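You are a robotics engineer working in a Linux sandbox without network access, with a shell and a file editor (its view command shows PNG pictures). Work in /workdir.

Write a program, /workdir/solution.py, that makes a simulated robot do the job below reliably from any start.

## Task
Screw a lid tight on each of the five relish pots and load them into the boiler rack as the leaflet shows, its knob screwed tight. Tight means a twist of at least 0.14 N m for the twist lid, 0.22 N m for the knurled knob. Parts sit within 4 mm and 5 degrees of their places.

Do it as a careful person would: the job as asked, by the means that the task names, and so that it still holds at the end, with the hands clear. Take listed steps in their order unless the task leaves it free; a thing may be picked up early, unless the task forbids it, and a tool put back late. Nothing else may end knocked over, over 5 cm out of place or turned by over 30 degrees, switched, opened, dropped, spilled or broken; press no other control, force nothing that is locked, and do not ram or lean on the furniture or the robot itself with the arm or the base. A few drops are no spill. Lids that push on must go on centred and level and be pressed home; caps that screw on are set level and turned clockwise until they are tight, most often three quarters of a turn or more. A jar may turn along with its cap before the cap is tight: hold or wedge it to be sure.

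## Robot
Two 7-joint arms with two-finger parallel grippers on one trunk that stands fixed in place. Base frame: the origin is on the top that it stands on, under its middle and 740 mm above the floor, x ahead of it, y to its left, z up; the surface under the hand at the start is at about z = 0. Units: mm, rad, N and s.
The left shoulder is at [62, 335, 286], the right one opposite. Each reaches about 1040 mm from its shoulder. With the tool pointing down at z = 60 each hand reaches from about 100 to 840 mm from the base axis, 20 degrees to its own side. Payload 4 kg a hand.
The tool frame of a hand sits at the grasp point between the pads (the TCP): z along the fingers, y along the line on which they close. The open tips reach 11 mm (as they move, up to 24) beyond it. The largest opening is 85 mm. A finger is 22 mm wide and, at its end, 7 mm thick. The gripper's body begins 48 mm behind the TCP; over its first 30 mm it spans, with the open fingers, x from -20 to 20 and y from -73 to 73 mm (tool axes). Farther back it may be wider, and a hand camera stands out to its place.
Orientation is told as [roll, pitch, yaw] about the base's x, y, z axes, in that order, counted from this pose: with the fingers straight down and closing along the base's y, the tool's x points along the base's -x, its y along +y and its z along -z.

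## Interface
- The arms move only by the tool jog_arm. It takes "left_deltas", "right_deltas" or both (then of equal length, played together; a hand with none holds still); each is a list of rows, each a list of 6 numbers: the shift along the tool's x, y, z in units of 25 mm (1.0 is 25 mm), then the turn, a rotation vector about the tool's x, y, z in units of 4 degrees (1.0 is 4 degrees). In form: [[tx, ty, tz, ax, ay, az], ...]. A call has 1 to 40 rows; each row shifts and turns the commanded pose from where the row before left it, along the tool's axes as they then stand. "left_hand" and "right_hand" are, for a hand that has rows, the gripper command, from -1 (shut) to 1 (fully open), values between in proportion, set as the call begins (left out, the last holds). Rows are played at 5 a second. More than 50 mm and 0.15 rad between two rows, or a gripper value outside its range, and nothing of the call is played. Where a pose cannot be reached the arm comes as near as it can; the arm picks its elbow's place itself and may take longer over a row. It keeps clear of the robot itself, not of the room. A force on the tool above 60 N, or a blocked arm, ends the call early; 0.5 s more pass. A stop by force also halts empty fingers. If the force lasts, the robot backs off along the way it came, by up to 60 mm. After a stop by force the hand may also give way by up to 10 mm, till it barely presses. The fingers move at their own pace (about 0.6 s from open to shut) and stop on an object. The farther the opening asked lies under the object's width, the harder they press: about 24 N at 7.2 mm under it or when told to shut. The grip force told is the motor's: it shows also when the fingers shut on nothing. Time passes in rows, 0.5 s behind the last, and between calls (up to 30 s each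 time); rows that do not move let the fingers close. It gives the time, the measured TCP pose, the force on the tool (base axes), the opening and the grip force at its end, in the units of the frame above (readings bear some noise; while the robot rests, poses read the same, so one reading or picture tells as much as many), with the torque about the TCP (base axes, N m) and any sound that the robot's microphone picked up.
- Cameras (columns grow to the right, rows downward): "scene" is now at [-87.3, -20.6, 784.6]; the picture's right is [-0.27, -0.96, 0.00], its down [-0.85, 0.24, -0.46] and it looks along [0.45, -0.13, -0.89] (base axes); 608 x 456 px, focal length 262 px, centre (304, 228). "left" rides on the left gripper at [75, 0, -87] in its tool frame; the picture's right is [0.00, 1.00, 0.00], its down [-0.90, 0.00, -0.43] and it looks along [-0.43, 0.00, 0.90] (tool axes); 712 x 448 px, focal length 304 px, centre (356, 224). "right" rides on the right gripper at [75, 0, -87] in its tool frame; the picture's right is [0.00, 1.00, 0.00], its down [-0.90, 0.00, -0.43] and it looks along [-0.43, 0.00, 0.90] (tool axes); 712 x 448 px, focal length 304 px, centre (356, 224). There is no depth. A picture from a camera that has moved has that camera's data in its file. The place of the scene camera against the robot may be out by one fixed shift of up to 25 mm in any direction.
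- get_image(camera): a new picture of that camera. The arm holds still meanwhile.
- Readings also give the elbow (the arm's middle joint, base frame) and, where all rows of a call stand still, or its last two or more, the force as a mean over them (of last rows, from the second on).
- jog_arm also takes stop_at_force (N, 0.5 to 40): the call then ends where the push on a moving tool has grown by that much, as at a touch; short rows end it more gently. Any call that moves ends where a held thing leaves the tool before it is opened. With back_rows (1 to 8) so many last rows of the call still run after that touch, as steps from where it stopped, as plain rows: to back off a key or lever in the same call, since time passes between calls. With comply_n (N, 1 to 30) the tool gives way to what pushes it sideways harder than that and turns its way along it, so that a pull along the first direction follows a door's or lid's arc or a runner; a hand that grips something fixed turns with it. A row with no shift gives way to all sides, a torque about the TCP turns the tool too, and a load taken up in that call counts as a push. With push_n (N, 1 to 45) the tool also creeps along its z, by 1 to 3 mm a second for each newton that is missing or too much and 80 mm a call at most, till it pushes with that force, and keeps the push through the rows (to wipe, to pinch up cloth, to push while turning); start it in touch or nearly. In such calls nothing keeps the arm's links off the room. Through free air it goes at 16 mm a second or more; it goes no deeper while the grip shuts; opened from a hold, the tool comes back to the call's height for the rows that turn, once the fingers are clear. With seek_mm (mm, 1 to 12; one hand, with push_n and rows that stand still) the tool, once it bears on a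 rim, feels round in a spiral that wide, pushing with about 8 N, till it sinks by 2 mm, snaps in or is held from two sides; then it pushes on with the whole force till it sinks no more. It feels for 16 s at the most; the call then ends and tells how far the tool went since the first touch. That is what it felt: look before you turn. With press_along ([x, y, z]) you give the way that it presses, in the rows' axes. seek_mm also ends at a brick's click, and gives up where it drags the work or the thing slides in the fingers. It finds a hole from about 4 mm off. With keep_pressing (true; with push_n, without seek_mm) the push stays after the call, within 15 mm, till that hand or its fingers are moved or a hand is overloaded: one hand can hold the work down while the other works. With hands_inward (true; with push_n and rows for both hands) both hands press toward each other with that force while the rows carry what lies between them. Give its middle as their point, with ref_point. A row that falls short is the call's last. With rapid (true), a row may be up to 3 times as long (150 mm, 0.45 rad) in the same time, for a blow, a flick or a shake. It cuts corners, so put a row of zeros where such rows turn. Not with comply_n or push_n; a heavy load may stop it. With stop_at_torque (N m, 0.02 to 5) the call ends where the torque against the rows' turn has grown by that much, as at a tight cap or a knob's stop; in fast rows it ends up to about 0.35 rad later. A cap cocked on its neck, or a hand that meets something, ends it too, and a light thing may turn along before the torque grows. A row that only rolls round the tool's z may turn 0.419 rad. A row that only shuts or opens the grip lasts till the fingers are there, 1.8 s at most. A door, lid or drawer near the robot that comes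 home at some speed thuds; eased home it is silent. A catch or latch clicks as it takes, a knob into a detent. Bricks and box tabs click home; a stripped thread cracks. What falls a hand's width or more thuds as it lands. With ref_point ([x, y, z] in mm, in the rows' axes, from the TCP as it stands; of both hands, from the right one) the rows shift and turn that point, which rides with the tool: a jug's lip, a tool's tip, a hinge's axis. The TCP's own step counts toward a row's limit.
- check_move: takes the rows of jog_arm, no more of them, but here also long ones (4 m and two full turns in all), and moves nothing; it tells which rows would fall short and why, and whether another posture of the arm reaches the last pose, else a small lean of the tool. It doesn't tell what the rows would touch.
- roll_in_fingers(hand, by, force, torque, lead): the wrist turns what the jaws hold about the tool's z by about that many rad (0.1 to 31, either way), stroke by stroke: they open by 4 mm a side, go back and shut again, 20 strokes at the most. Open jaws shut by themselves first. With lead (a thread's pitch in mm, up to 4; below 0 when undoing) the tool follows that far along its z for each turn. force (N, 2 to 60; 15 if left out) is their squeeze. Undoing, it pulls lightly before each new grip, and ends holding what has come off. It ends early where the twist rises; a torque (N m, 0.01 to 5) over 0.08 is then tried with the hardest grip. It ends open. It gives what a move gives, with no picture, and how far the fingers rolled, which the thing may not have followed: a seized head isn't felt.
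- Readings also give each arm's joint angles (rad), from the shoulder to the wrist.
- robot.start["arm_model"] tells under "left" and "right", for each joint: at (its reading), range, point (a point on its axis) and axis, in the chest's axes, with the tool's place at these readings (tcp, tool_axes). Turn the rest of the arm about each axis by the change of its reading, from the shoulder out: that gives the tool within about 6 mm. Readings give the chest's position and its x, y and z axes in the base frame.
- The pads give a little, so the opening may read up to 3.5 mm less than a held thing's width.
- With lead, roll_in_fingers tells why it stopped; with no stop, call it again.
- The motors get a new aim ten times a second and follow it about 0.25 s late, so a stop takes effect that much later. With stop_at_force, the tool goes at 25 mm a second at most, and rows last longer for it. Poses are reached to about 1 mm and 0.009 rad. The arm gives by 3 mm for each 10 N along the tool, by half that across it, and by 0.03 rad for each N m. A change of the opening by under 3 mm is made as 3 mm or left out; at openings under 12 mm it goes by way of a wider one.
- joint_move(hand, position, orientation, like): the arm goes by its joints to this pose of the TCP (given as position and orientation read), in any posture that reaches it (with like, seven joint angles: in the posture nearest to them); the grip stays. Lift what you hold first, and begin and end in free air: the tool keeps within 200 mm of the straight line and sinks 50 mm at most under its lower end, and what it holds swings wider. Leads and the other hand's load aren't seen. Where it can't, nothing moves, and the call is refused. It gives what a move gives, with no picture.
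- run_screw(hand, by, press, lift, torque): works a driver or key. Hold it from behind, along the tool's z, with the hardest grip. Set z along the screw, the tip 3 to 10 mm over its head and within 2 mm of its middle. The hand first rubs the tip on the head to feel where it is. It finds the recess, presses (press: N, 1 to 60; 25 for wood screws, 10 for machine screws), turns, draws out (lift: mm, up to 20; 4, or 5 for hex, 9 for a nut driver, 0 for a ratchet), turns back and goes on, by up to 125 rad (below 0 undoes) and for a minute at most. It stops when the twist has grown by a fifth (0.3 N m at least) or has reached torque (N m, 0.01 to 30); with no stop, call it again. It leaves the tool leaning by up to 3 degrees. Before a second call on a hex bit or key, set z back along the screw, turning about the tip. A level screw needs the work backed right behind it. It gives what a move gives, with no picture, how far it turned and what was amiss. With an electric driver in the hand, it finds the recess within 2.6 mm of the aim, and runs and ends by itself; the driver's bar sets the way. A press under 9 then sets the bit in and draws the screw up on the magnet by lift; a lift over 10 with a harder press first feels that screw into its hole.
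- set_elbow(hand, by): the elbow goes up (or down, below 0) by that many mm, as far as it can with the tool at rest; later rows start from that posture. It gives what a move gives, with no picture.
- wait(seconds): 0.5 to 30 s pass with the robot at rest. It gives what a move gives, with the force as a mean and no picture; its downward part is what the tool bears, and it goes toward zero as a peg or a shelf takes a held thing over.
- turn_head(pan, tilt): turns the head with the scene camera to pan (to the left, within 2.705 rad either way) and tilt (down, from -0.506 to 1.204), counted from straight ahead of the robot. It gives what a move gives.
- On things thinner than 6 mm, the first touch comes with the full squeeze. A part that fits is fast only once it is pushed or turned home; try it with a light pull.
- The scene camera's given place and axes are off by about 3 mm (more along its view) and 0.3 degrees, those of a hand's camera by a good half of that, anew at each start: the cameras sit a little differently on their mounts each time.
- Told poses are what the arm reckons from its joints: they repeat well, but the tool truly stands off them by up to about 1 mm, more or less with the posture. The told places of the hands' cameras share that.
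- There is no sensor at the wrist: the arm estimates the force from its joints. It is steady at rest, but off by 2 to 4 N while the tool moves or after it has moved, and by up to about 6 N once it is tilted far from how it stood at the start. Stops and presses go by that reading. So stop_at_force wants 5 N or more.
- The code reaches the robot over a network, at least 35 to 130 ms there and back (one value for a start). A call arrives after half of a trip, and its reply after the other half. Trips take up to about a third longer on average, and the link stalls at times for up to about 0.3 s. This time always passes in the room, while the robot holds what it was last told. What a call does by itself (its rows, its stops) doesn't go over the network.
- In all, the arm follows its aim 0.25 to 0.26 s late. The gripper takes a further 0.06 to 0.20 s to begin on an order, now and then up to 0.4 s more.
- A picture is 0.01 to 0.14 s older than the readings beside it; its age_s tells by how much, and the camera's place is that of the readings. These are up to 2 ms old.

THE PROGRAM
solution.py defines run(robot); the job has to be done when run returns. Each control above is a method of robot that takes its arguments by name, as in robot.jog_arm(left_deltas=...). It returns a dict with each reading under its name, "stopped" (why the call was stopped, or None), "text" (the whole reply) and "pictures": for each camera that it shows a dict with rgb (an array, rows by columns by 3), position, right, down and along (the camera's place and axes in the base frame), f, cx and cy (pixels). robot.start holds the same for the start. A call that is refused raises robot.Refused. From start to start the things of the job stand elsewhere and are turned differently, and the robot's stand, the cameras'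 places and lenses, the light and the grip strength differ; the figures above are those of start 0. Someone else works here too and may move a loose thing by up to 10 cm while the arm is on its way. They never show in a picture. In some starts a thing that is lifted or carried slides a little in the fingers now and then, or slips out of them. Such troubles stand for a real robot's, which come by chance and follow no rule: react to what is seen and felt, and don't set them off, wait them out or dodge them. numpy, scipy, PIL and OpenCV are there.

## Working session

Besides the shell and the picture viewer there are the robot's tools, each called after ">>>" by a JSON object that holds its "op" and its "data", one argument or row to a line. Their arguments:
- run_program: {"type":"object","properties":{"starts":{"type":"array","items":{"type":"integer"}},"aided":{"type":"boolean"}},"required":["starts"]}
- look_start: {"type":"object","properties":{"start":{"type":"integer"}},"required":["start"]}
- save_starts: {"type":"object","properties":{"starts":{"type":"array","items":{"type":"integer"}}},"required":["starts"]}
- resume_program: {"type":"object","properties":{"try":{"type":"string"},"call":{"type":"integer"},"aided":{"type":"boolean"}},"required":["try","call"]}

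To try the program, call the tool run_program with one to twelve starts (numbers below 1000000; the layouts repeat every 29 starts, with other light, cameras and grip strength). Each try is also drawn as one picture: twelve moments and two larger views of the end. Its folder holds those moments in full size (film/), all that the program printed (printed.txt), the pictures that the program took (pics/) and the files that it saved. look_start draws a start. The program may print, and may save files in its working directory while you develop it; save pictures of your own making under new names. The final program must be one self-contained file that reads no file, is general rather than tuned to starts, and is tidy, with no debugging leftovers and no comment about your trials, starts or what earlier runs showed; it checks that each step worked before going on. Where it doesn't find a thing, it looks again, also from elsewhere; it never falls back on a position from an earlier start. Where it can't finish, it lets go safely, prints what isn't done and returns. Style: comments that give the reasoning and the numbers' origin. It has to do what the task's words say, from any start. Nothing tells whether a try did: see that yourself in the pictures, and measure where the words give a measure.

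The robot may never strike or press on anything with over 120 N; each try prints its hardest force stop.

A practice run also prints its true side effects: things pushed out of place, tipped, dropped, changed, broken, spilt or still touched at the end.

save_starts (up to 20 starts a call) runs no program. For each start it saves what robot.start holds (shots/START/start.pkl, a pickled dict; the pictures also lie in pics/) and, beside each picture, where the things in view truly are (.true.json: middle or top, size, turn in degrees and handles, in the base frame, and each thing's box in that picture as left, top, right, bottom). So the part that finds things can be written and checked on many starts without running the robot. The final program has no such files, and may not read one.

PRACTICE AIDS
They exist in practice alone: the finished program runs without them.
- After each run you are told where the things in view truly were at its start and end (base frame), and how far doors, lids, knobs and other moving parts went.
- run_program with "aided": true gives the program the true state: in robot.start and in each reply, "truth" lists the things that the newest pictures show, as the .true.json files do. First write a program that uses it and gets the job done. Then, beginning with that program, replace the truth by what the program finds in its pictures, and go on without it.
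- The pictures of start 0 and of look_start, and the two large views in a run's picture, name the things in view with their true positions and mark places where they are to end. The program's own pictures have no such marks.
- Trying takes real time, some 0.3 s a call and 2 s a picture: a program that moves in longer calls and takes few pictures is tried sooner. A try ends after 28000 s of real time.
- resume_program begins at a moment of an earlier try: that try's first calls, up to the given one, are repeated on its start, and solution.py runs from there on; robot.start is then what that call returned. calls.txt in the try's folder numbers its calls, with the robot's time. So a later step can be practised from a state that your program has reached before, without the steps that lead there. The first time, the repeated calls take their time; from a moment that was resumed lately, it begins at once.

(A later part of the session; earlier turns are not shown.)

```bash
cd /workdir && cat dev/lf.sh; cat src/9_dev.py; dev/lf.sh 061_start259 278 60 | cut -c1-260
```

```text
#!/bin/bash
# lf.sh run [from] [lines]
tail -n +${2:-1} /workdir/runs/$1/log.txt | head -${3:-80} | sed -E 's/ q \[[^]]*\]//; s/ Tz [-0-9.]*//; s/; the commanded pose.{0,30}//; s/\[.(left|right) hand out of reach[^]]*\]//' | cut -c1-230


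# ======== development logging ========
import json as _json, time as _time, traceback as _tb
_SHORT={'boiler rack':'R','ring divider':'V','relish pot':'P','twist lid':'L','clamp disc':'D','knurled knob':'K'}
_KIND={'rack':'R','divider':'V','pot':'P','closed pot':'P','lid':'L','disc':'D','knob':'K'}
class _Proxy:
    def __init__(s,robot):
        s._r=robot; s.start=robot.start; s.Refused=robot.Refused; s.n=0; s.log=open('log.txt','w'); s.pics=open('pics.jsonl','w'); s.job=None; s.last=robot.start; s.step=''; s.truth=None
    def say(s,*a): print(*a,file=s.log); s.log.flush()
    def __getattr__(s,name):
        def f(**k):
            who='/'.join(x.name for x in _tb.extract_stack()[:-1] if x.name not in ('call','play','follow','f','run','attempt','<module>','_run','<lambda>','_run_module_as_main','_run_code','take','shot','from_hand','main'))[-60:]
            try: o=getattr(s._r,name)(**k)
            except s.Refused as e:
                s.say('REFUSED',name,who,e); raise
            s.n+=1
            if name=='get_image':
                c=k['camera']; p=o['pictures'][c]; arm=[a for a in s.job.arms if a.name==c]
                ld=arm[0].load if arm else None; s.truth=o.get('truth')
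                rec=dict(n=s.n,step=s.step,who=who,cam=c,position=np.array(p['position']).tolist(),truth=o.get('truth'),
                  read={q:np.array(s.last[c+'_'+q]).tolist() for q in ('position','orientation','grip_width')} if arm else None,
                  load=dict(kind=ld.thing.kind.name,offset=ld.offset.tolist(),lean=float(ld.lean),angle=float(ld.angle)) if ld else None,
                  things=[(t.kind.name,t.foot.tolist(),float(t.angle),t in s.job.room.loaded) for t in s.job.room.loose+s.job.room.loaded])
                print(_json.dumps(rec),file=s.pics); s.pics.flush(); s.say(s.n,'PIC',c,who)
            elif name=='check_move':
                if 'every row is in reach' not in o['text']: s.say(s.n,'CHECK',who,o['text'][:300].replace('\n',' | '))
            else:
                s.last=o
                h=k.get('hand') or ('left' if 'left_deltas' in k else 'right')
                ex=[l for l in o['text'].split('\n') if not l.startswith(('left_','right_','chest','clock','head','stopped')) and 'joints allow' not in l]
                opt={a:b for a,b in k.items() if 'deltas' not in a and a not in('hand','like','orientation','position','press_along')}
                rows=np.array(k.get(h+'_deltas',[[0]*6])).sum(0)*[25,25,25,4,4,4]
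                tr=''; g='left' if h=='right' else 'right'
                if o.get('truth') and (o[h+'_position'][2]<145 or 'tighten_lid' in who):
                    tr=' '.join('%s(%d,%d,%d y%d t%d)'%(_SHORT[t['name']],*t['centre'][:2],t['foot_top_z'][0],t['yaw'],t['tilt']) for t in o['truth'] if t['name'] in _SHORT and (apart(t['centre'],o[h+'_position'])<25))
                s.say(s.n,o['clock'],h[0],name[:5] if name!='jog_arm' else '',who[-34:],'dz%.0f a%.0f'%(rows[2],rows[5]),{a:round(b,2) for a,b in opt.items()} or '',o[h+'_position'],'F',o[h+'_wrist_force'],'Tz',o[h+'_ft_torque'][2],*(['other',o[g+'_wrist_force'],o[g+'_ft_torque'][2]] if 'tighten_lid' in who else []),'w',o[h+'_grip_width'],o[h+'_gripper_force'],'q',np.round(o[h+'_joint angles'],1).tolist(),('STOP '+o['stopped'][:110]) if o['stopped'] else '',ex or '',tr)
            return o
        return f
def _dump(j):
    T=lambda t:(t.kind.name,t.foot.tolist(),float(t.angle),float(t.blur),t.done)
    r=j.room
    return dict(table=[list(map(float,r.table.low)),list(map(float,r.table.high))],leaflet=[r.leaflet.front.tolist(),atan2(r.leaflet.back[1],r.leaflet.back[0])],loose=list(map(T,r.loose)),loaded=list(map(T,r.loaded)),
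      shifts={k:v.tolist() for k,v in j.eyes.shifts.items()},sought=[k.name for k in j.eyes.sought],troubled=j.troubled,lost=j.lost and j.lost.name,working=j.working.name,
      parking={a.name:(p.at.tolist(),p.yaw) for a,p in j.parking.items()},opening={a.name:a.opening for a in j.arms},
      load=(T(j.working.load.thing),j.working.load.offset.tolist(),float(j.working.load.lean),float(j.working.load.angle)) if j.working.load else None)
def _save(j,n):
    if j.surveyed:
        with open('states.jsonl','a') as f: print(_json.dumps(dict(n=n,**_dump(j))),file=f)
def _load(j,d):
    K={k.name:k for k in(*KINDS,CLOSED_POT)}; T=lambda t:Thing(K[t[0]],np.array(t[1]),*t[2:]); r=j.room
    r.table=Table(*d['table']); r.leaflet=Leaflet(np.array(d['leaflet'][0]),d['leaflet'][1]); r.loose=list(map(T,d['loose'])); r.loaded=list(map(T,d['loaded']))
    for k,v in d['shifts'].items(): j.eyes.shifts[k]=np.array(v)
    j.eyes.sought=KINDS if 'closed pot' not in d['sought'] else tuple(K[k] for k in d['sought']); j.troubled=d['troubled']; j.surveyed=True; j.lost=K.get(d.get('lost')); j.rack=r.known(RACK)[0]; j.divider=(j.placed(DIVIDER) or [None])[0]
    for a in j.arms:
        j.parking[a]=Pose(np.array(d['parking'][a.name][0]),d['parking'][a.name][1]); r.rest(a,j.parking[a],WIDE_OPEN); a.opening=a.opening_sent=d['opening'][a.name]
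        if a.name==d['working']:
            j.working=a
            if d['load']: a.load=Load(T(d['load'][0]),np.array(d['load'][1]),*d['load'][2:])
_run=run
def run(robot):
    import builtins
    px=_Proxy(robot); t0=_time.time()
    init,todo=Job.__init__,Job.to_do
    def i2(self,r):
        px.job=self; init(self,r)
        if '_STATE' in globals(): _load(self,_STATE)
    def t2(self):
        steps=todo(self)
        if steps:
            px.step=steps[0][0]; px.say('=====',px.step,'call',px.n,'real %.0f cpu %.0f'%(_time.time()-t0,_time.process_time()))
            _save(self,px.n)
            if px.n>globals().get('_LIMIT',1e9): raise SystemExit
        return steps
    Job.__init__,Job.to_do=i2,t2
    sc=Picture.scores
    def sc2(*a,**k):
        px.sc=sc(*a,**k); return px.sc
    Picture.scores=sc2
    mr,ml,me=Eyes.measure_rack,Eyes.measure_load,Eyes.measure
    def near(kind,foot):
        c=[t for t in (px.truth or []) if _SHORT.get(t['name'])==_KIND[kind.name]]
        if not c: return ''
        t=min(c,key=lambda t:apart(t['centre'],foot)); f=np.array([*t['centre'][:2],t['foot_top_z'][0]])
        if kind is DIVIDER: f=f-6.3*heading(radians(t['yaw']-90))
        return 'err %s yaw %.1f tilt %.1f'%((foot-f).round(1).tolist(),t['yaw'],t['tilt'])
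    def mr2(self,picture,rack):
        f=rack.foot; ok=mr(self,picture,rack); px.say('    RACK',ok,np.round(px.sc,2).tolist(),'moved',(rack.foot-f).round(1).tolist()[:2],near(RACK,rack.foot)); return ok
    def ml2(picture,arm):
        f=arm.load_foot(); ok=ml(picture,arm); px.say('    LOAD',arm.load.thing.kind.name,ok,'slid',(arm.load_foot()-f).round(1).tolist(),near(arm.load.thing.kind,arm.load_foot())); return ok
    def me2(picture,thing,reach=8.0,least=0.7):
        f=thing.foot; ok=me(picture,thing,reach,least); px.say('    MEAS',thing.kind.name,ok,'like %.2f'%picture.likeness(thing.kind,np.array([*thing.foot,thing.angle]),0.3),'moved',(thing.foot-f).round(1).tolist()[:2],near(thing.kind,thing.foot)); return ok
    Eyes.measure_rack,Eyes.measure_load,Eyes.measure=mr2,staticmethod(ml2),staticmethod(me2)
    ff=Eyes.fit_fallen
    def ff2(self,pictures,kind,place):
        import sys; L={}
        def prof(fr,ev,arg):
            if ev=='return' and fr.f_code.co_name=='fit_fallen': L.update(fr.f_locals)
        t=_time.process_time(); sys.setprofile(prof); o=ff(self,pictures,kind,place); sys.setprofile(None)
        f=L['best']; a=f.axis; c=[np.isfinite(L['inside']).mean(),np.nanmean(L['inside']),np.nanmean(L['around'])]
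        T=[t for t in (px.truth or []) if _SHORT.get(t['name'])==_KIND[kind.name] and apart(t['centre'],place)<70 and (t['tilt']>1 or t['foot_top_z'][0]<50)]
        px.say('    FALLEN',kind.name,bool(o),'at',place.round().tolist(),np.round(c,2).tolist(),'middle',f.middle.round(1).tolist(),'tilt %.0f way %.0f bottom %.1f cpu %.0f'%(np.degrees(acos(a[2])),np.degrees(atan2(a[1],a[0])),f.bottom,_time.process_time()-t),[(t['centre'],t['tilt']) for t in T]); return o
    Eyes.fit_fallen=ff2
    mh=Eyes.measure_holes
    def mh2(self,picture,rack):
        a=rack.angle; mh(self,picture,rack); j=px.job; T={t['name']:t['yaw'] for t in px.truth or []}
        px.say('    HOLES changed %.1f'%np.degrees(wrap(rack.angle-a,FIFTH)),'miss %.1f'%np.degrees(j.off_pattern(j.divider.angle)) if j.divider else '','true miss',-((T.get('ring divider',0)-T.get('boiler rack',0)+36)%72-36))
    Eyes.measure_holes=mh2
    def pr(*a,**k):
        if 'file' not in k:
            px.say('>>>',*a)
            if a and str(a[0]).isupper(): return
        builtins.print(*a,**k)
    globals()['print']=pr
    try: _run(px)
    except SystemExit: pass
    except Exception:
        px.say(_tb.format_exc()); raise
    px.say('===== end call',px.n,'real %.0f cpu %.0f'%(_time.time()-t0,_time.process_time()))
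    if px.last.get('truth') is not None:
        o=robot.get_image(camera='scene')
        px.say('END',' '.join('%s(%d,%d,%d y%d t%d)'%(_SHORT[t['name']],*t['centre'][:2],t['foot_top_z'][0],t['yaw'],t['tilt']) for t in o['truth'] if t['name'] in _SHORT))
237 456.9 l  lift_out/go dz-40 a0  [266.4, 41.1, 117.1] F [-0.9, 3.2, -1.5] w 51.6 27.6   P(267,39,43 y-139 t0) L(267,39,103 y157 t0)
238 458.7 l  lift_out/go dz-98 a0  [266.4, 40.8, 215.3] F [-3.0, 1.6, -2.9] w 51.6 27.5   
===== tightening a lid call 238 real 573 cpu 56
240 466.0 l  tighten_lid/travel/take_way dz-18 a-172  [373.4, 256.9, 234.4] F [-0.8, 0.6, -1.0] other [-0.3, 1.0, -1.2] 0.03 w 51.6 28.0   P(373,259,160 y33 t0) L(373,259,220 y-31 t0)
241 PIC left tighten_lid/look
    LOAD closed pot True slid [0.0, 0.0, 0.0] err [0.2, -1.7, 0.3] yaw 33.0 tilt 0.0
242 467.3 l  tighten_lid/go dz-0 a-0  [373.0, 255.9, 234.5] F [-1.0, 1.4, -0.9] other [-0.2, 1.0, -1.3] 0.03 w 51.6 27.3   P(373,259,160 y33 t0) L(373,259,220 y-31 t0)
243 468.5 l  tighten_lid/go dz0 a-0  [372.2, 256.6, 234.8] F [-0.5, 1.3, -0.9] other [-0.3, 1.1, -1.3] 0.03 w 51.6 27.2   P(372,259,161 y33 t0) L(372,259,221 y-31 t0)
245 475.5 r  tighten_lid/take_way dz198 a-58 {'right_hand': 1.0} [330.4, 177.2, 189.7] F [0.1, 2.2, 4.2] other [-0.5, 1.3, -0.9] 0.14 w 85.3 0.1   
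246 478.1 r  tighten_lid/go dz85 a-0  [370.6, 251.4, 182.9] F [-0.7, 0.2, 1.7] other [-0.6, 1.3, -1.0] 0.14 w 85.3 0.0   P(372,259,161 y33 t0) L(372,259,220 y-31 t0)
247 479.2 r  tighten_lid/go dz-0 a-0  [369.8, 252.1, 182.1] F [0.2, -0.4, 1.1] other [-0.4, 1.2, -1.0] 0.14 w 85.3 0.1   P(372,259,161 y33 t0) L(372,259,220 y-31 t0)
248 481.1 r  tighten_lid/twist_lid/grip dz0 a0 {'right_hand': -1.0} [368.9, 252.1, 182.5] F [-1.9, 1.4, 0.3] other [1.3, 0.8, -1.4] 0.18 w 53.2 27.8   P(373,259,161 y32 t0) L(373,259,220 y-31 t0)
249 481.8 l  tighten_lid/twist_lid/spin dz0 a3  [372.4, 256.4, 234.8] F [1.2, 0.3, -0.8] other [-1.6, 1.5, 0.2] 0.26 w 51.6 27.5   P(373,259,161 y32 t0) L(372,259,220 y-34 t0)
250 482.6 l  tighten_lid/twist_lid/spin dz0 a3  [372.6, 256.5, 234.7] F [-0.1, -0.3, -0.6] other [-1.7, 2.4, -0.6] 0.13 w 51.6 27.3   P(373,259,160 y32 t0) L(373,259,220 y-36 t0)
251 483.3 l  tighten_lid/twist_lid/spin dz0 a3  [372.7, 256.3, 234.5] F [0.3, -1.9, -0.6] other [-2.7, 2.2, 0.2] 0.07 w 51.6 27.7   P(373,259,160 y32 t0) L(373,259,220 y-40 t0)
252 484.1 l  tighten_lid/twist_lid/spin dz0 a3  [372.8, 256.2, 234.8] F [-0.7, 0.0, -0.8] other [-2.1, 1.8, 0.3] 0.1 w 51.6 27.9   P(373,259,161 y32 t0) L(373,259,220 y-43 t0)
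253 484.9 l  tighten_lid/twist_lid/spin dz0 a3  [372.2, 256.6, 234.5] F [-0.3, -0.5, -0.5] other [-1.8, 2.0, 0.8] 0.17 w 51.6 27.7   P(373,259,160 y32 t0) L(373,259,220 y-46 t0)
254 485.6 l  tighten_lid/twist_lid/spin dz0 a3  [372.5, 256.3, 234.7] F [-0.4, 0.0, -1.5] other [-1.4, 1.6, 1.1] 0.2 w 51.6 27.4   P(373,259,161 y32 t0) L(373,259,220 y-49 t0)
255 486.4 l  tighten_lid/twist_lid/spin dz0 a3  [372.6, 256.2, 234.6] F [-1.2, 0.4, -0.8] other [-0.6, 1.6, 1.7] 0.18 w 51.6 27.7   P(374,258,161 y32 t0) L(373,259,220 y-51 t0)
256 487.1 l  tighten_lid/twist_lid/spin dz0 a3  [372.2, 256.7, 234.6] F [-1.8, -0.2, -1.3] other [-1.1, 1.5, 2.8] 0.14 w 51.6 27.9   P(373,259,161 y32 t0) L(373,259,220 y-54 t0)
257 488.0 l  tighten_lid/twist_lid/spin dz0 a3  [372.6, 256.5, 234.5] F [-2.0, 0.0, -0.8] other [-0.5, 0.9, 2.9] 0.15 w 51.6 27.7   P(374,259,161 y32 t0) L(374,259,220 y-57 t0)
258 488.7 l  tighten_lid/twist_lid/spin dz0 a3  [372.7, 256.4, 234.4] F [-2.3, 0.7, -0.8] other [0.0, 0.7, 2.9] 0.13 w 51.6 28.0   P(374,259,161 y32 t0) L(374,259,220 y-60 t0)
259 489.5 l  tighten_lid/twist_lid/spin dz0 a3  [372.7, 256.5, 234.3] F [-1.6, 1.5, 0.2] other [0.5, 0.6, 2.5] 0.09 w 51.6 27.9   P(374,259,161 y32 t0) L(374,259,220 y-63 t0)
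260 490.2 l  tighten_lid/twist_lid/spin dz0 a3  [372.6, 256.5, 234.3] F [-2.1, 2.2, 0.7] other [0.7, 0.5, 2.7] 0.08 w 51.6 27.5   P(374,259,161 y31 t0) L(374,259,220 y-66 t0)
261 491.0 l  tighten_lid/twist_lid/spin dz0 a3  [372.5, 256.5, 234.3] F [-1.4, 3.0, 0.5] other [0.7, 0.4, 2.8] 0.04 w 51.6 27.7   P(374,259,161 y31 t0) L(374,259,220 y-69 t0)
262 491.7 l  tighten_lid/twist_lid/spin dz0 a3  [372.5, 256.6, 234.3] F [0.0, 3.4, -0.4] other [0.7, 0.3, 3.0] 0.03 w 51.6 27.9   P(374,258,161 y31 t0) L(374,258,220 y-73 t0)
263 492.6 l  tighten_lid/twist_lid/spin dz0 a3  [372.7, 256.6, 234.3] F [0.5, 2.0, -1.1] other [-0.1, 0.9, 2.8] -0.52 w 51.6 27.6   P(374,258,161 y31 t0) L(374,258,220 y-75 t0)
264 493.9 r  tighten_lid/grip dz0 a0 {'right_hand': 1.0} [369.8, 252.3, 182.5] F [0.4, -0.6, 0.0] other [-0.8, 2.2, 0.6] 0.08 w 85.3 0.0   P(375,259,161 y30 t0) L(375,259,221 y-76 t0)
265 495.5 r  tighten_lid/go dz-85 a0  [329.7, 177.6, 190.4] F [0.3, 1.6, -0.8] other [-0.8, 2.2, 0.4] 0.08 w 85.3 0.1   
267 501.8 r  tighten_lid/park/take_way dz-233 a59  [404.4, -491.3, 399.6] F [0.4, 2.8, -1.4] other [-0.8, 2.2, 0.5] 0.08 w 85.3 0.0   
===== seating a pot call 267 real 627 cpu 58
269 507.3 l  seat_pot/bring/travel/take_way dz24 a127  [265.8, 41.8, 210.8] F [-1.8, 3.4, -1.0] w 51.6 27.6   
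270 PIC left seat_pot/bring/look_at_rack/look
    LOAD closed pot True slid [0.0, 0.0, 0.0] err [-0.3, 1.8, -0.3] yaw -97.0 tilt 0.0
    RACK True [0.45, 0.45] moved [0.0, -0.2] err [1.5, 1.5, 0.0] yaw -97.0 tilt 0.0
271 509.5 l  seat_pot/insert/go dz96 a0  [265.4, 41.5, 114.4] F [-0.6, 2.9, -0.2] w 51.6 26.9   P(266,39,41 y-97 t0) L(266,39,100 y157 t0)
272 510.6 l  seat_pot/insert/go dz0 a-0  [266.3, 41.1, 113.9] F [-0.5, 3.4, -0.7] w 51.6 27.7   P(267,39,40 y-97 t0) L(267,39,99 y157 t0)
273 511.8 l  seat_pot/insert/go dz-0 a-0  [266.3, 41.1, 113.9] F [-0.6, 3.4, -0.8] w 51.6 27.2   P(267,39,40 y-97 t0) L(267,39,99 y157 t0)
274 513.0 l  seat_pot/insert/go dz-0 a-0  [266.4, 41.1, 113.9] F [-0.7, 3.4, -0.8] w 51.6 27.5   P(267,39,40 y-97 t0) L(267,39,99 y157 t0)
275 517.5 l  seat_pot/insert/feel dz39 a-0 {'stop_at_force': 7} [266.7, 40.7, 77.5] F [0.5, 2.6, 4.0] w 51.6 27.8   P(267,38,4 y-97 t0) L(267,38,63 y157 t0)
276 518.7 l  seat_pot/leave/let_go/grip dz0 a0 {'left_hand': 0.41} [266.8, 40.8, 76.4] F [0.6, 3.3, 3.2] w 60.5 0.0   P(267,38,4 y-97 t0) L(267,38,63 y157 t0)
277 520.4 l  seat_pot/leave/go dz-108 a-0  [267.0, 41.0, 184.5] F [-0.4, 2.9, 0.6] w 60.5 0.0   
278 PIC left seat_pot/leave/look_at_rack/look
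    RACK True [0.45, 0.45] moved [0.4, -0.6] err [1.9, 0.9, 0.0] yaw -97.0 tilt 0.0
    MEAS closed pot True like 3.09 moved [0.2, -0.1] err [0.9, 2.0, -0.0] yaw -97.0 tilt 0.0
===== setting the lids call 278 real 653 cpu 58
280 524.4 l  set_lid/fetch/pick/travel/take_way dz31 a5 {'left_hand': 1.0} [92.9, -74.0, 153.3] F [0.0, 3.9, 2.6] w 85.3 0.0   
281 PIC left set_lid/fetch/pick/look
    MEAS lid True like 3.28 moved [0.0, 0.0] err [0.6, 1.1, 0.0] yaw -108.0 tilt 0.0
282 526.7 l  set_lid/fetch/pick/go dz108 a-0 {'left_hand': 0.6} [96.7, -71.4, 45.4] F [-1.0, 1.8, 0.5] w 68.3 0.0   L(96,-73,0 y-108 t0)
283 PIC left set_lid/fetch/pick/look
    MEAS lid True like 3.28 moved [0.2, -0.6] err [0.9, 0.5, 0.0] yaw -108.0 tilt 0.0
284 528.8 l  set_lid/fetch/pick/take_hold/feel dz21 a-0 {'stop_at_force': 7} [96.2, -72.3, 23.4] F [-1.2, 0.5, 1.6] w 68.3 0.1   L(96,-73,0 y-108 t0)
285 530.6 l  set_lid/fetch/pick/take_hold/grip dz0 a0 {'left_hand': -1.0} [96.1, -71.9, 23.8] F [-1.2, 0.3, 1.2] w 52.4 28.0   L(96,-73,1 y-108 t0)
286 532.2 l  set_lid/fetch/pick/go dz-15 a-0  [96.4, -71.8, 38.5] F [-1.6, 1.3, -0.3] w 52.4 27.8   L(96,-73,15 y-108 t0)
288 536.9 l  set_lid/bring/travel/take_way dz-166 a-67  [222.1, -6.7, 204.5] F [-0.5, 2.8, 0.6] w 52.4 28.1   
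289 PIC left set_lid/bring/look_at_rack/look
    LOAD lid True slid [0.0, 0.0, 0.0] err [-1.9, 0.2, -0.3] yaw -42.0 tilt 0.0
    RACK True [0.46, 0.46] moved [-0.4, 0.2] err [1.5, 1.1, 0.0] yaw -97.0 tilt 0.0
    MEAS pot True like 1.45 moved [1.2, -0.8] err [1.4, 0.4, -0.0] yaw -76.0 tilt 0.0
```

```bash
cd /workdir && cat src/1_model.py
```

```text
"""Load the boiler rack in the leaflet's order: divider, pots, lids, clamp disc, knob.

Lengths are in mm, angles in rad, and places in the base frame, with the table at z = 0.
The parts' sizes were measured in close pictures and with the fingers' opening.
"""
import heapq
from collections import Counter, defaultdict
from copy import copy
from dataclasses import dataclass, replace
from functools import lru_cache
from itertools import chain, islice, product
from math import acos, atan2, cos, pi, radians, sin, sqrt, tan

import cv2
import numpy as np
from scipy.optimize import differential_evolution, least_squares, minimize
from scipy.spatial.transform import Rotation

UP = np.array([0.0, 0.0, 1.0])


class Trouble(Exception):
    """A step did not go as it should; the message says how."""


def heading(angle):
    return np.array([cos(angle), sin(angle), 0.0])


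def wrap(angle, period=2 * pi):
    return (angle + period / 2) % period - period / 2


def apart(a, b):
    """Distance between two places as seen from above."""
    return float(np.hypot(a[0] - b[0], a[1] - b[1]))


def swung(place, axis, angle):
    """The place after a turn about the vertical through another."""
    return axis + Rotation.from_rotvec(angle * UP).apply(place - axis)


def circle(radius, z, count):
    angles = np.arange(count) * 2 * pi / count
    return np.column_stack([radius * np.cos(angles), radius * np.sin(angles), np.full(count, z)])


# ---------------------------------------------------------------------------- the parts

@dataclass(frozen=True)
class Kind:
    name: str
    count: int
    solids: tuple        # stacked cylinders (radius, top) that enclose it
    width: float = 0.0   # what the opening reads when it is held
    tips: float = 0.0    # height of the fingertips over its foot when it is held

    @property
    def radius(self):
        return self.solids[0][0]

    @property
    def height(self):
        return self.solids[-1][1]

    def on_its_side(self):
        """The same part when it lies on its side and is pinched by its ends."""
        solid = float(np.hypot(self.radius, self.height / 2)), 2 * self.radius
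        return replace(self, solids=(solid,), width=self.height, tips=self.radius)


RACK = Kind("rack", 1, ((94, 4), (7, 103)))
# Taken by the hub, with the tips clear of the rings and the palm clear of the rack's stud.
DIVIDER = Kind("divider", 1, ((88, 29), (12.5, 52)), width=24, tips=33)
# Taken by the body, which ends 50 up, with the tips over the divider's rings.
POT = Kind("pot", 5, ((27, 68),), width=54, tips=33)
# The fingers thicken 5 mm over their tips; held so high, they pass over the neighbouring lids.
LID = Kind("lid", 5, ((26.5, 11),), width=52, tips=3.5)
DISC = Kind("disc", 1, ((69.5, 3), (13, 18)), width=26, tips=5)
KNOB = Kind("knob", 1, ((18, 33),), width=36, tips=15)
KINDS = (RACK, DISC, DIVIDER, POT, LID, KNOB)   # in the order in which they are told apart
# A pot with its lid on is taken by the lid, with the tips just over the glass's shoulder.
CLOSED_POT = Kind("closed pot", 5, ((27, 70.3),), width=52, tips=53)
POTS = (POT, CLOSED_POT)
# An open pot that has jammed between the others has only its neck free.
POT_BY_NECK = Kind("pot", 5, ((27, 68),), width=46, tips=53)

FIFTH = 2 * pi / 5
RING_ORBIT = 56.0              # from the divider's hub to the middle of a ring
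RING_PLAY = 1.5                # how far a pot can stand from that middle
RING_TO_HOLES = radians(-18)   # the leaflet shows the rings so far from the rack's straight rows of holes
PLATE_TOP, RING_TOP, POST_TOP, STUD_TOP = 4.0, 33.0, 75.0, 103.0
LID_STARTS, LID_HOME = 66.3, 63.3   # a lid's foot where its thread begins, and half a turn later
KNOB_STARTS, KNOB_HOME = 100.7, 93.0   # the same for the knob, which takes six turns
KNOB_PITCH = 1.25                   # M8


@dataclass(eq=False)
class Thing:
    kind: Kind
    foot: np.ndarray     # the middle of its underside
    angle: float = 0.0   # towards a ring (divider) or along a straight row of holes (rack)
    blur: float = 0.0    # how far off its place may be
    done: bool = False   # screwed tight or, for the divider, turned as the leaflet shows

    def ring(self, index):
        return self.foot + RING_ORBIT * heading(self.angle + index * FIFTH)


# These parts may come to lie another way up when they fall. Their shapes are given as cylinders
# (colour, radius, from, to) along the axis, about its middle. Of a pot only the relish shows.
SHAPES = {LID: [("gold", 25.8, -5, 5)],
          KNOB: [("black", 12, -15, 8), ("black", 17, 8, 15)],
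          POT: [("red", 24.5, -30, 17), ("red", 21.3, 17, 30)],
          CLOSED_POT: [("red", 24.5, -33, 14), ("red", 21.3, 14, 23), ("gold", 25.8, 23, 33)]}
# What each is then held as, and how far along the axis; the first way is the better one.
HOLDS = {LID: [(LID, 0)], KNOB: [(KNOB, 10)],
         POT: [(POT, -6), (POT_BY_NECK, 28)], CLOSED_POT: [(POT, -9), (CLOSED_POT, 28)]}


@dataclass
class Fallen:
    kind: Kind
    middle: np.ndarray
    turn: Rotation       # from upright

    @property
    def axis(self):
        return self.turn.apply(UP)

    def hulls(self):
        return [self.middle + self.turn.apply(np.vstack([circle(radius, z, 16) for z in ends]))
                for _, radius, *ends in SHAPES[self.kind]]

    @property
    def bottom(self):
        return np.vstack(self.hulls())[:, 2].min()


# ---------------------------------------------------------------------------- the arms

# From the robot's arm model: the shoulder, the three lengths from there to the TCP, and the
# distances from shoulder to wrist that the elbow's range leaves, less a margin.
SHOULDER = np.array([60.0, 330.0, 286.0])
UPPER_ARM, FOREARM, HAND = 421.0, 314.0, 310.0
NEAREST, FARTHEST = 255.0, 722.0
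WIDE_OPEN = 85.0
PAD_HALF_WIDTH = 11.0
CAMERA = np.array([75.0, 0.0, -87.0])   # in tool axes


def tip_reach(opening):
    """How far the fingertips lie beyond the TCP: they swing on 57 mm links, from 11 to 24."""
    return 10.7 + 0.96 * (sqrt(57.15 ** 2 - (opening / 2 - 4.9) ** 2) - 43)


@dataclass(frozen=True)
class Pose:
    """A tool pose whose fingers close level, so that a held thing stays upright.

    yaw is the heading of the camera's side; with lean the fingers point that way.
    """
    at: np.ndarray
    yaw: float
    lean: float = 0.0

    @property
    def axes(self):
        x = heading(self.yaw) * cos(self.lean) + UP * sin(self.lean)
        z = heading(self.yaw) * sin(self.lean) - UP * cos(self.lean)
        return np.column_stack([x, heading(self.yaw - pi / 2), z])

    def moved(self, shift):
        return Pose(self.at + shift, self.yaw, self.lean)

    def raised(self, by):
        return self.moved(UP * by)

    def level(self, z):
        return self.raised(z - self.at[2])

    def back(self, by):
        return self.moved(-by * self.axes[:, 2])

    def approach(self):
        """Poses along the fingers' own line, closely enough spaced to check the way in."""
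        return [self.back(by) for by in (0, 15, 30, 55, 90)]


def holding(kind, foot, yaw, lean):
    """The pose in which the pads' middle line, 10 mm behind the tips, crosses the thing's axis."""
    crossing = foot + UP * (kind.tips + PAD_HALF_WIDTH * abs(sin(lean)) + 10 * cos(lean))
    return Pose(crossing, yaw, lean).back(tip_reach(kind.width) - 10)


def line(start, end, step=40.0):
    """Poses along a straight move, within a row's limits of 50 mm and 0.15 rad."""
    shift, turn, tilt = end.at - start.at, wrap(end.yaw - start.yaw), end.lean - start.lean
    count = int(max(np.linalg.norm(shift) / step, np.hypot(turn, tilt) / 0.125)) + 1
    return [Pose(start.at + shift * s, start.yaw + turn * s, start.lean + tilt * s)
            for s in np.arange(1, count + 1) / count]


@lru_cache
def hand_spheres(opening):
    """Spheres (x, y, z, radius) in tool axes that stand for the fingers, body, camera and wrist."""
    tip, face = tip_reach(opening), opening / 2
    half = [(x, face + 3.5, tip - back, 3.5) for x in (-8, 0, 8) for back in (3.5, 12, 22, 33)]
    half += [(x, face + 9, tip - back, 5) for x in (-3, 3) for back in (10, 20, 30, 40)]
    half += [(x, face + out, tip - back, 8) for x in (-8, 8) for out, back in ((12, 44), (26, 50))]
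    half += [(x, y, z, 13) for x in (-8, 8) for y in (20, 40, 60) for z in (-60, -80)]
    half += [(x, y, -92, 20) for x in (50, 78) for y in (10, 30)]
    middle = [(0, 0, -60, 13), (0, 0, -105, 40)] + [(0, 0, z, 46) for z in (-150, -200, -250, -HAND)]
    return np.array(half + [(x, -y, z, r) for x, y, z, r in half] + middle, float)


@dataclass
class Load:
    thing: Thing
    offset: np.ndarray   # its foot in tool axes
    lean: float          # the tool's lean, with which it stands upright
    angle: float         # its angle less the tool's yaw


class Arm:
    def __init__(self, link, name):
        self.link, self.name = link, name
        self.side = 1 if name == "left" else -1
        self.shoulder = SHOULDER * [1, self.side, 1]
        self.load = None
        self.opening = self.opening_sent = WIDE_OPEN   # a new opening goes out with the next rows
        self.aim_at, self.aim_axes = self.at, self.axes

    def reading(self, name):
        return np.array(self.link.readings[f"{self.name}_{name}"], float)

    @property
    def at(self):
        return self.reading("position")

    @property
    def axes(self):
        return Rotation.from_euler("xyz", self.reading("orientation")).as_matrix() @ np.diag([-1.0, 1, -1])

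    @property
    def width(self):
        return float(self.reading("grip_width"))

    @property
    def twist(self):
        """The torque on the tool about the vertical. Its offset is steady only while the arm rests."""
        return float(self.reading("ft_torque")[2])

    @property
    def turned_over(self):
        """Whether the shoulder or the wrist is in its mirrored posture, half a turn round in two joints."""
        _, raised, upper_roll, _, fore_roll, *_ = self.reading("joint angles")
        return (raised < 0 and abs(upper_roll) > 1.2) or abs(fore_roll) > 2

    @property
    def pose(self):
        """The commanded pose. The last joint's reading tells which way round the wrist is wound."""
        x, y, z = self.aim_axes.T
        roughly = self.azimuth(self.aim_at) - 0.7 * self.side * self.reading("joint angles")[6]
        return Pose(self.aim_at, roughly + wrap(atan2(y[0], -y[1]) - roughly), atan2(x[2], -z[2]))

    def azimuth(self, place):
        """The heading from the shoulder. With that yaw the last joint is in the middle of its range."""
        return atan2(place[1] - self.shoulder[1], place[0] - self.shoulder[0])

    def yaws(self, place, yaw, period, limit=radians(130)):
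        """The yaws that differ from this by whole periods and twist the wrist within a limit, least first."""
        least = wrap(yaw - self.azimuth(place), period)
        twists = sorted(least + period * np.arange(-2, 3), key=abs)
        return [self.azimuth(place) + twist for twist in twists if abs(twist) <= limit]

    def polar(self, pose):
        """A pose as seen from the shoulder: azimuth, distance, height, twist and lean."""
        azimuth = self.azimuth(pose.at)
        return np.array([azimuth, apart(pose.at, self.shoulder), pose.at[2], pose.yaw - azimuth, pose.lean])

    def cartesian(self, corner):
        azimuth, distance, z, twist, lean = corner
        return Pose(self.shoulder + distance * heading(azimuth), azimuth + twist, lean).level(z)

    def sweep(self, corners, step):
        """Poses that run evenly between polar corners: they stay in reach and within the wrist's stops."""
        poses = [self.cartesian(corners[0])]
        for a, b in zip(corners, corners[1:]):
            pieces = int(max(abs(b[0] - a[0]) / 0.3, abs(b[3] - a[3]) / 1.2)) + 1
            for corner in np.linspace(a, b, pieces + 1)[1:]:
                poses += line(poses[-1], self.cartesian(corner), step)
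        return poses

    def joints(self, pose):
        """Elbow and wrist with the elbow straight up, or None if the pose is out of reach."""
        along = pose.axes[:, 2]
        wrist = pose.at - HAND * along
        span = np.linalg.norm(wrist - self.shoulder)
        if not NEAREST < span < FARTHEST or apart(wrist, self.shoulder) < 120:
            return None
        out = (wrist - self.shoulder) / span
        up = (UP - out * out[2]) / sqrt(1 - out[2] ** 2)
        ahead = (span ** 2 + UPPER_ARM ** 2 - FOREARM ** 2) / (2 * span)
        elbow = self.shoulder + out * ahead + up * sqrt(UPPER_ARM ** 2 - ahead ** 2)
        # The wrist bends by 2.04 rad at most.
        return (elbow, wrist) if (wrist - elbow) @ along > FOREARM * cos(1.98) else None

    def cramp(self, pose):
        """By how much the wrist is too near the shoulder for the elbow to stay up of itself."""
        return max(0.0, 350 - apart(pose.back(HAND).at, self.shoulder))

    def winds(self, pose):
        """Whether the wrist would bend more to the side than down, from where it may turn over."""
        elbow, wrist = self.joints(pose)
        side, along = heading(self.azimuth(wrist) + pi / 2), pose.axes[:, 2]
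        return abs(along @ side) > max(0.1, 2 * along @ np.cross(side, wrist - elbow) / FOREARM)

    def spheres(self, pose, opening, load=None):
        """Spheres for the hand with its load, and for the arm with the elbow first; None if out of reach."""
        joints = self.joints(pose)
        if joints is None:
            return None
        hand = hand_spheres(opening).copy()
        hand[:, :3] = pose.at + hand[:, :3] @ pose.axes.T
        if load:
            foot = pose.at + pose.axes @ load.offset
            radius, top = load.thing.kind.solids[0]
            rim = [circle(r - 3, z, int(r / 3)) for r in np.arange(radius, 10, -20) for z in (3, top)]
            rim = foot + np.vstack(rim)
            hand = np.vstack([hand, np.column_stack([rim, np.full(len(rim), 3)])])
        elbow, wrist = joints
        links = np.vstack([np.linspace(elbow, (self.shoulder + elbow) / 2, 5), np.linspace(elbow, wrist, 7)])
        return hand, np.column_stack([links, np.full(len(links), 46)])

    def pose_for(self, foot, yaw):
        """The pose that puts the load's foot there."""
        pose = Pose(foot, yaw, self.load.lean)
        return pose.moved(-pose.axes @ self.load.offset)

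    def load_foot(self):
        return self.at + self.axes @ self.load.offset

    def carried(self):
        """The load as it now stands."""
        return replace(self.load.thing, foot=self.load_foot(), angle=self.pose.yaw + self.load.angle)

    def rows(self, poses):
        at, axes, rows = self.aim_at, self.aim_axes, []
        for pose in poses:
            turn = Rotation.from_matrix(axes.T @ pose.axes).as_rotvec(degrees=True)
            rows.append([*(axes.T @ (pose.at - at) / 25), *(turn / 4)])
            at, axes = pose.at, pose.axes
        return np.array(rows).tolist()

    def play(self, rows, **options):
        """Play rows and keep track of the commanded pose. Returns why it stopped, or None."""
        if self.opening != self.opening_sent:
            options[f"{self.name}_hand"] = min(2 * self.opening / WIDE_OPEN - 1, 1.0)
        stopped = self.link.call("jog_arm", **{f"{self.name}_deltas": rows}, **options)["stopped"]
        self.opening_sent = self.opening
        for row in np.array(rows):
            self.aim_at = self.aim_at + self.aim_axes @ row[:3] * 25
            self.aim_axes = self.aim_axes @ Rotation.from_rotvec(row[3:] * 4, degrees=True).as_matrix()
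        # The tool scatters by half a mm round its aim, so a reading corrects the reckoned aim
        # only in part. After a stop or a larger miss the reading is all there is to go by.
        miss = Rotation.from_matrix(self.aim_axes.T @ self.axes).as_rotvec()
        lost = stopped or np.linalg.norm(self.at - self.aim_at) > 2 or np.linalg.norm(miss) > 0.02
        trust = 1.0 if lost else 0.3
        self.aim_at = self.aim_at + trust * (self.at - self.aim_at)
        self.aim_axes = self.aim_axes @ Rotation.from_rotvec(trust * miss).as_matrix()
        return stopped

    def follow(self, poses):
        """Move through free air. Two rows of rest at the end let the next picture be still."""
        poses = poses + poses[-1:] * 2
        for first in range(0, len(poses), 40):
            stopped = self.play(self.rows(poses[first:first + 40]))
            if stopped:
                raise Trouble(f"the {self.name} arm {stopped}")

    def go(self, *corners, step=30.0, within=4.0):
        """Move in straight lines, and correct until the tool is within so many mm of the last pose."""
        goal = corners[-1]
        for _ in range(4):
            self.follow([pose for a, b in zip((self.pose, *corners), corners) for pose in line(a, b, step)])
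            if np.linalg.norm(self.at - goal.at) < within:
                return
            corners = [goal]
        if np.linalg.norm(self.at - goal.at) > 4:
            raise Trouble(f"the {self.name} hand did not get to its aim")

    def feel(self, pose, step=2.0):
        """Move until something is touched; 7 N is over the 4 N that the estimate may be off."""
        step = max(step, np.linalg.norm(pose.at - self.aim_at) / 38)
        return bool(self.play(self.rows(line(self.pose, pose, step)), stop_at_force=7))

    def spin(self, angle, per_row, **options):
        """Turn clockwise, as seen from above, about the tool's own axis."""
        count = int(np.ceil(abs(angle) / per_row))
        return self.play([[0, 0, 0, 0, 0, float(np.degrees(angle)) / count / 4]] * count, **options)

    def press(self, force, **options):
        """Push straight down on the spot."""
        return self.play([[0] * 6] * 5, push_n=force, press_along=(-self.aim_axes[2]).tolist(), **options)

    def ease(self):
        """Take a push of 6 N off: the arm has given by 1.8 mm under it."""
        self.play([[0, 0, -1.8 / 25, 0, 0, 0]])

    def grip(self, opening):
        self.opening = opening
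        self.play([[0] * 6] * 2)

    def can_follow(self, poses):
        """Ask the robot, which also knows its own body and its present posture."""
        rows = self.rows(poses[:-1][::len(poses) // 39 + 1] + poses[-1:])
        return "every row is in reach" in self.link.call("check_move", **{f"{self.name}_deltas": rows})["text"]

    def lift_elbow(self, stray):
        """Jogging lets the elbow stray sideways, towards the wall or the mast: from so far, bring it back up."""
        joints = self.joints(self.pose)
        if joints and np.linalg.norm(self.reading("elbow") - joints[0]) > stray:
            self.link.call("set_elbow", hand=self.name, by=300)
            self.aim_at, self.aim_axes = self.at, self.axes

    def unwind(self, pose):
        """Go by the joints to an upright pose, with the elbow up and the wrist untwisted."""
        elbow, wrist = self.joints(pose)
        upper, fore = (elbow - self.shoulder) / UPPER_ARM, (wrist - elbow) / FOREARM
        raised, bent = atan2(upper @ heading(pose.yaw), upper[2]), acos(upper @ fore)
        self.link.call("joint_move", hand=self.name, position=pose.at.tolist(),
                       orientation=[0, 0, wrap(pose.yaw + pi)],
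                       like=[-self.side * pose.yaw, raised, 0, bent, 0, pi - raised - bent, 0])
        self.aim_at, self.aim_axes = self.at, self.axes


class Link:
    """The robot and its newest readings."""

    def __init__(self, robot):
        self.robot, self.readings = robot, robot.start

    def call(self, control, **arguments):
        try:
            reply = getattr(self.robot, control)(**arguments)
        except self.robot.Refused as refusal:
            raise Trouble(f"{control} was refused: {refusal}") from refusal
        if "left_position" in reply:
            self.readings = reply
        return reply
```

```bash
cd /workdir && grep -n "===== setting the lids call 278" runs/061_start259/log.txt; awk '/===== setting the lids call 278/{f=1} f{print; n++} n>48{exit}' runs/061_start259/log.txt | sed -E 's/ q \[[^]]*\]//; s/; the commanded pose.{0,30}//' | tail -36 | cut -c1-250
```

```text
323:===== setting the lids call 278 real 653 cpu 58
    RACK True [0.46, 0.46] moved [-0.4, 0.2] err [1.5, 1.1, 0.0] yaw -97.0 tilt 0.0
    MEAS pot True like 1.45 moved [1.2, -0.8] err [1.4, 0.4, -0.0] yaw -76.0 tilt 0.0
290 539.1 l  set_lid/insert/go dz102 a-0  [223.0, -7.7, 102.4] F [-0.9, 0.9, 2.7] Tz 0.18 w 52.4 27.3   P(221,-8,4 y-76 t0) L(224,-8,79 y-41 t0)
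291 540.3 l  set_lid/insert/go dz-0 a0  [223.1, -7.8, 102.6] F [-0.8, 1.0, 2.8] Tz 0.18 w 52.4 27.6   P(221,-8,4 y-76 t0) L(224,-8,79 y-41 t0)
292 541.5 l  set_lid/insert/go dz-0 a0  [222.1, -7.0, 102.3] F [-0.4, 0.9, 2.3] Tz 0.18 w 52.4 27.6   P(221,-8,4 y-76 t0) L(224,-7,79 y-41 t0)
293 542.7 l  set_lid/insert/go dz-0 a0  [222.1, -7.0, 102.3] F [-0.5, 0.9, 2.2] Tz 0.18 w 52.4 28.1   P(221,-8,4 y-76 t0) L(224,-7,79 y-41 t0)
294 545.0 l  set_lid/insert/feel dz15 a-0 {'stop_at_force': 7} [222.3, -8.3, 91.9] F [0.3, 0.3, 3.2] Tz 0.11 w 52.4 28.1 STOP stopped in row 8 (left hand): the force on the tool changed by as much as was asked(224,-9,64 y-42 t8)
295 546.5 l  set_lid/press dz0 a0 {'push_n': 6} [222.2, -8.1, 91.7] F [0.1, 0.2, 6.7] Tz 0.08 w 52.4 27.6   P(221,-8,4 y-76 t0) L(224,-9,64 y-42 t8)
296 551.5 l  set_lid/spin dz0 a170 {'push_n': 6} [222.4, -7.3, 91.2] F [-3.4, 3.2, 5.9] Tz 0.15 w 52.4 27.1   P(222,-7,4 y-86 t0) L(221,-7,64 y148 t7)
297 552.3 l  set_lid/ease dz-2 a0  [222.3, -7.1, 92.2] F [-3.1, 2.2, 1.6] Tz 0.04 w 52.4 27.8   P(222,-7,4 y-86 t0) L(221,-7,65 y148 t7)
298 553.6 l  set_lid/grip dz0 a0 {'left_hand': 0.41} [222.4, -7.2, 92.3] F [-3.0, 2.2, 1.8] Tz 0.04 w 60.5 0.1   P(222,-7,4 y-86 t0)
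299 555.4 l  set_lid/go dz-92 a0  [222.0, -7.5, 184.1] F [-1.3, 2.1, 0.3] Tz 0.1 w 60.5 0.1   
===== lifting a pot to tighten its lid call 299 real 706 cpu 61
301 562.6 l  ft_out/take_by_lid/travel/take_way dz-5 a-181  [222.2, -7.6, 189.7] F [-1.7, 2.4, 0.0] Tz 0.15 w 60.5 0.1   
302 PIC left lift_out/take_by_lid/look_at_rack/look
    RACK True [0.37, 0.37] moved [0.0, -0.2] err [1.5, 0.9, 0.0] yaw -97.0 tilt 0.0
    MEAS closed pot False like -0.19 moved [0.0, 0.0] err [0.4, -0.8, -0.0] yaw -86.0 tilt 0.0
>>> lifting a pot to tighten its lid: the lid does not show on its pot
===== clearing up call 302 real 713 cpu 61
303 564.2 l  recover/grip dz0 a0 {'left_hand': 1.0} [222.2, -7.5, 189.6] F [-1.7, 2.5, 0.0] Tz 0.16 w 85.3 0.1   
304 PIC left recover/look
306 567.8 l  recover/take_stock/travel/take_way dz-10 a50  [276.7, -14.6, 200.0] F [-0.9, 2.0, -0.1] Tz 0.16 w 85.3 0.1   
307 PIC left recover/take_stock/look_at_rack/look
    RACK True [0.44, 0.44] moved [0.0, 0.8] err [1.5, 1.7, 0.0] yaw -97.0 tilt 0.0
    MEAS pot False like 0.00 moved [0.0, 0.0] err [0.2, 2.9, -0.0] yaw -97.0 tilt 0.0
    MEAS pot True like 1.62 moved [1.9, 0.2] err [1.0, 1.2, -0.0] yaw -86.0 tilt 0.0
    MEAS closed pot False like -0.11 moved [0.0, 0.0] err [-0.9, 0.9, -0.0] yaw -86.0 tilt 0.0
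    MEAS closed pot False like 0.00 moved [0.0, 0.0] err [-0.4, 0.5, -0.0] yaw -12.0 tilt 0.0
    MEAS closed pot False like 0.00 moved [0.0, 0.0] err [1.5, 0.5, -0.0] yaw -137.0 tilt 0.0
    MEAS closed pot False like 0.00 moved [0.0, 0.0] err [0.2, 0.6, -0.0] yaw 113.0 tilt 0.0
    MEAS disc False like 0.01 moved [0.0, 0.0] err [-187.5, -406.3, 75.0] yaw 25.0 tilt 0.0
===== setting the lids call 307 real 719 cpu 62
309 574.0 l  id/fetch/pick/travel/park/take_way dz-200 a-83  [404.3, 490.5, 398.9] F [0.2, 2.2, 2.1] Tz 0.08 w 85.3 0.1   
311 578.0 r  set_lid/fetch/pick/travel/take_way dz246 a-46  [400.8, -197.5, 154.4] F [-0.7, 0.6, -1.4] Tz -0.06 w 85.3 0.0   
312 PIC right set_lid/fetch/pick/look
    MEAS lid True like 3.33 moved [0.0, 0.0] err [-0.8, 0.0, 0.0] yaw -76.0 tilt 0.0
```

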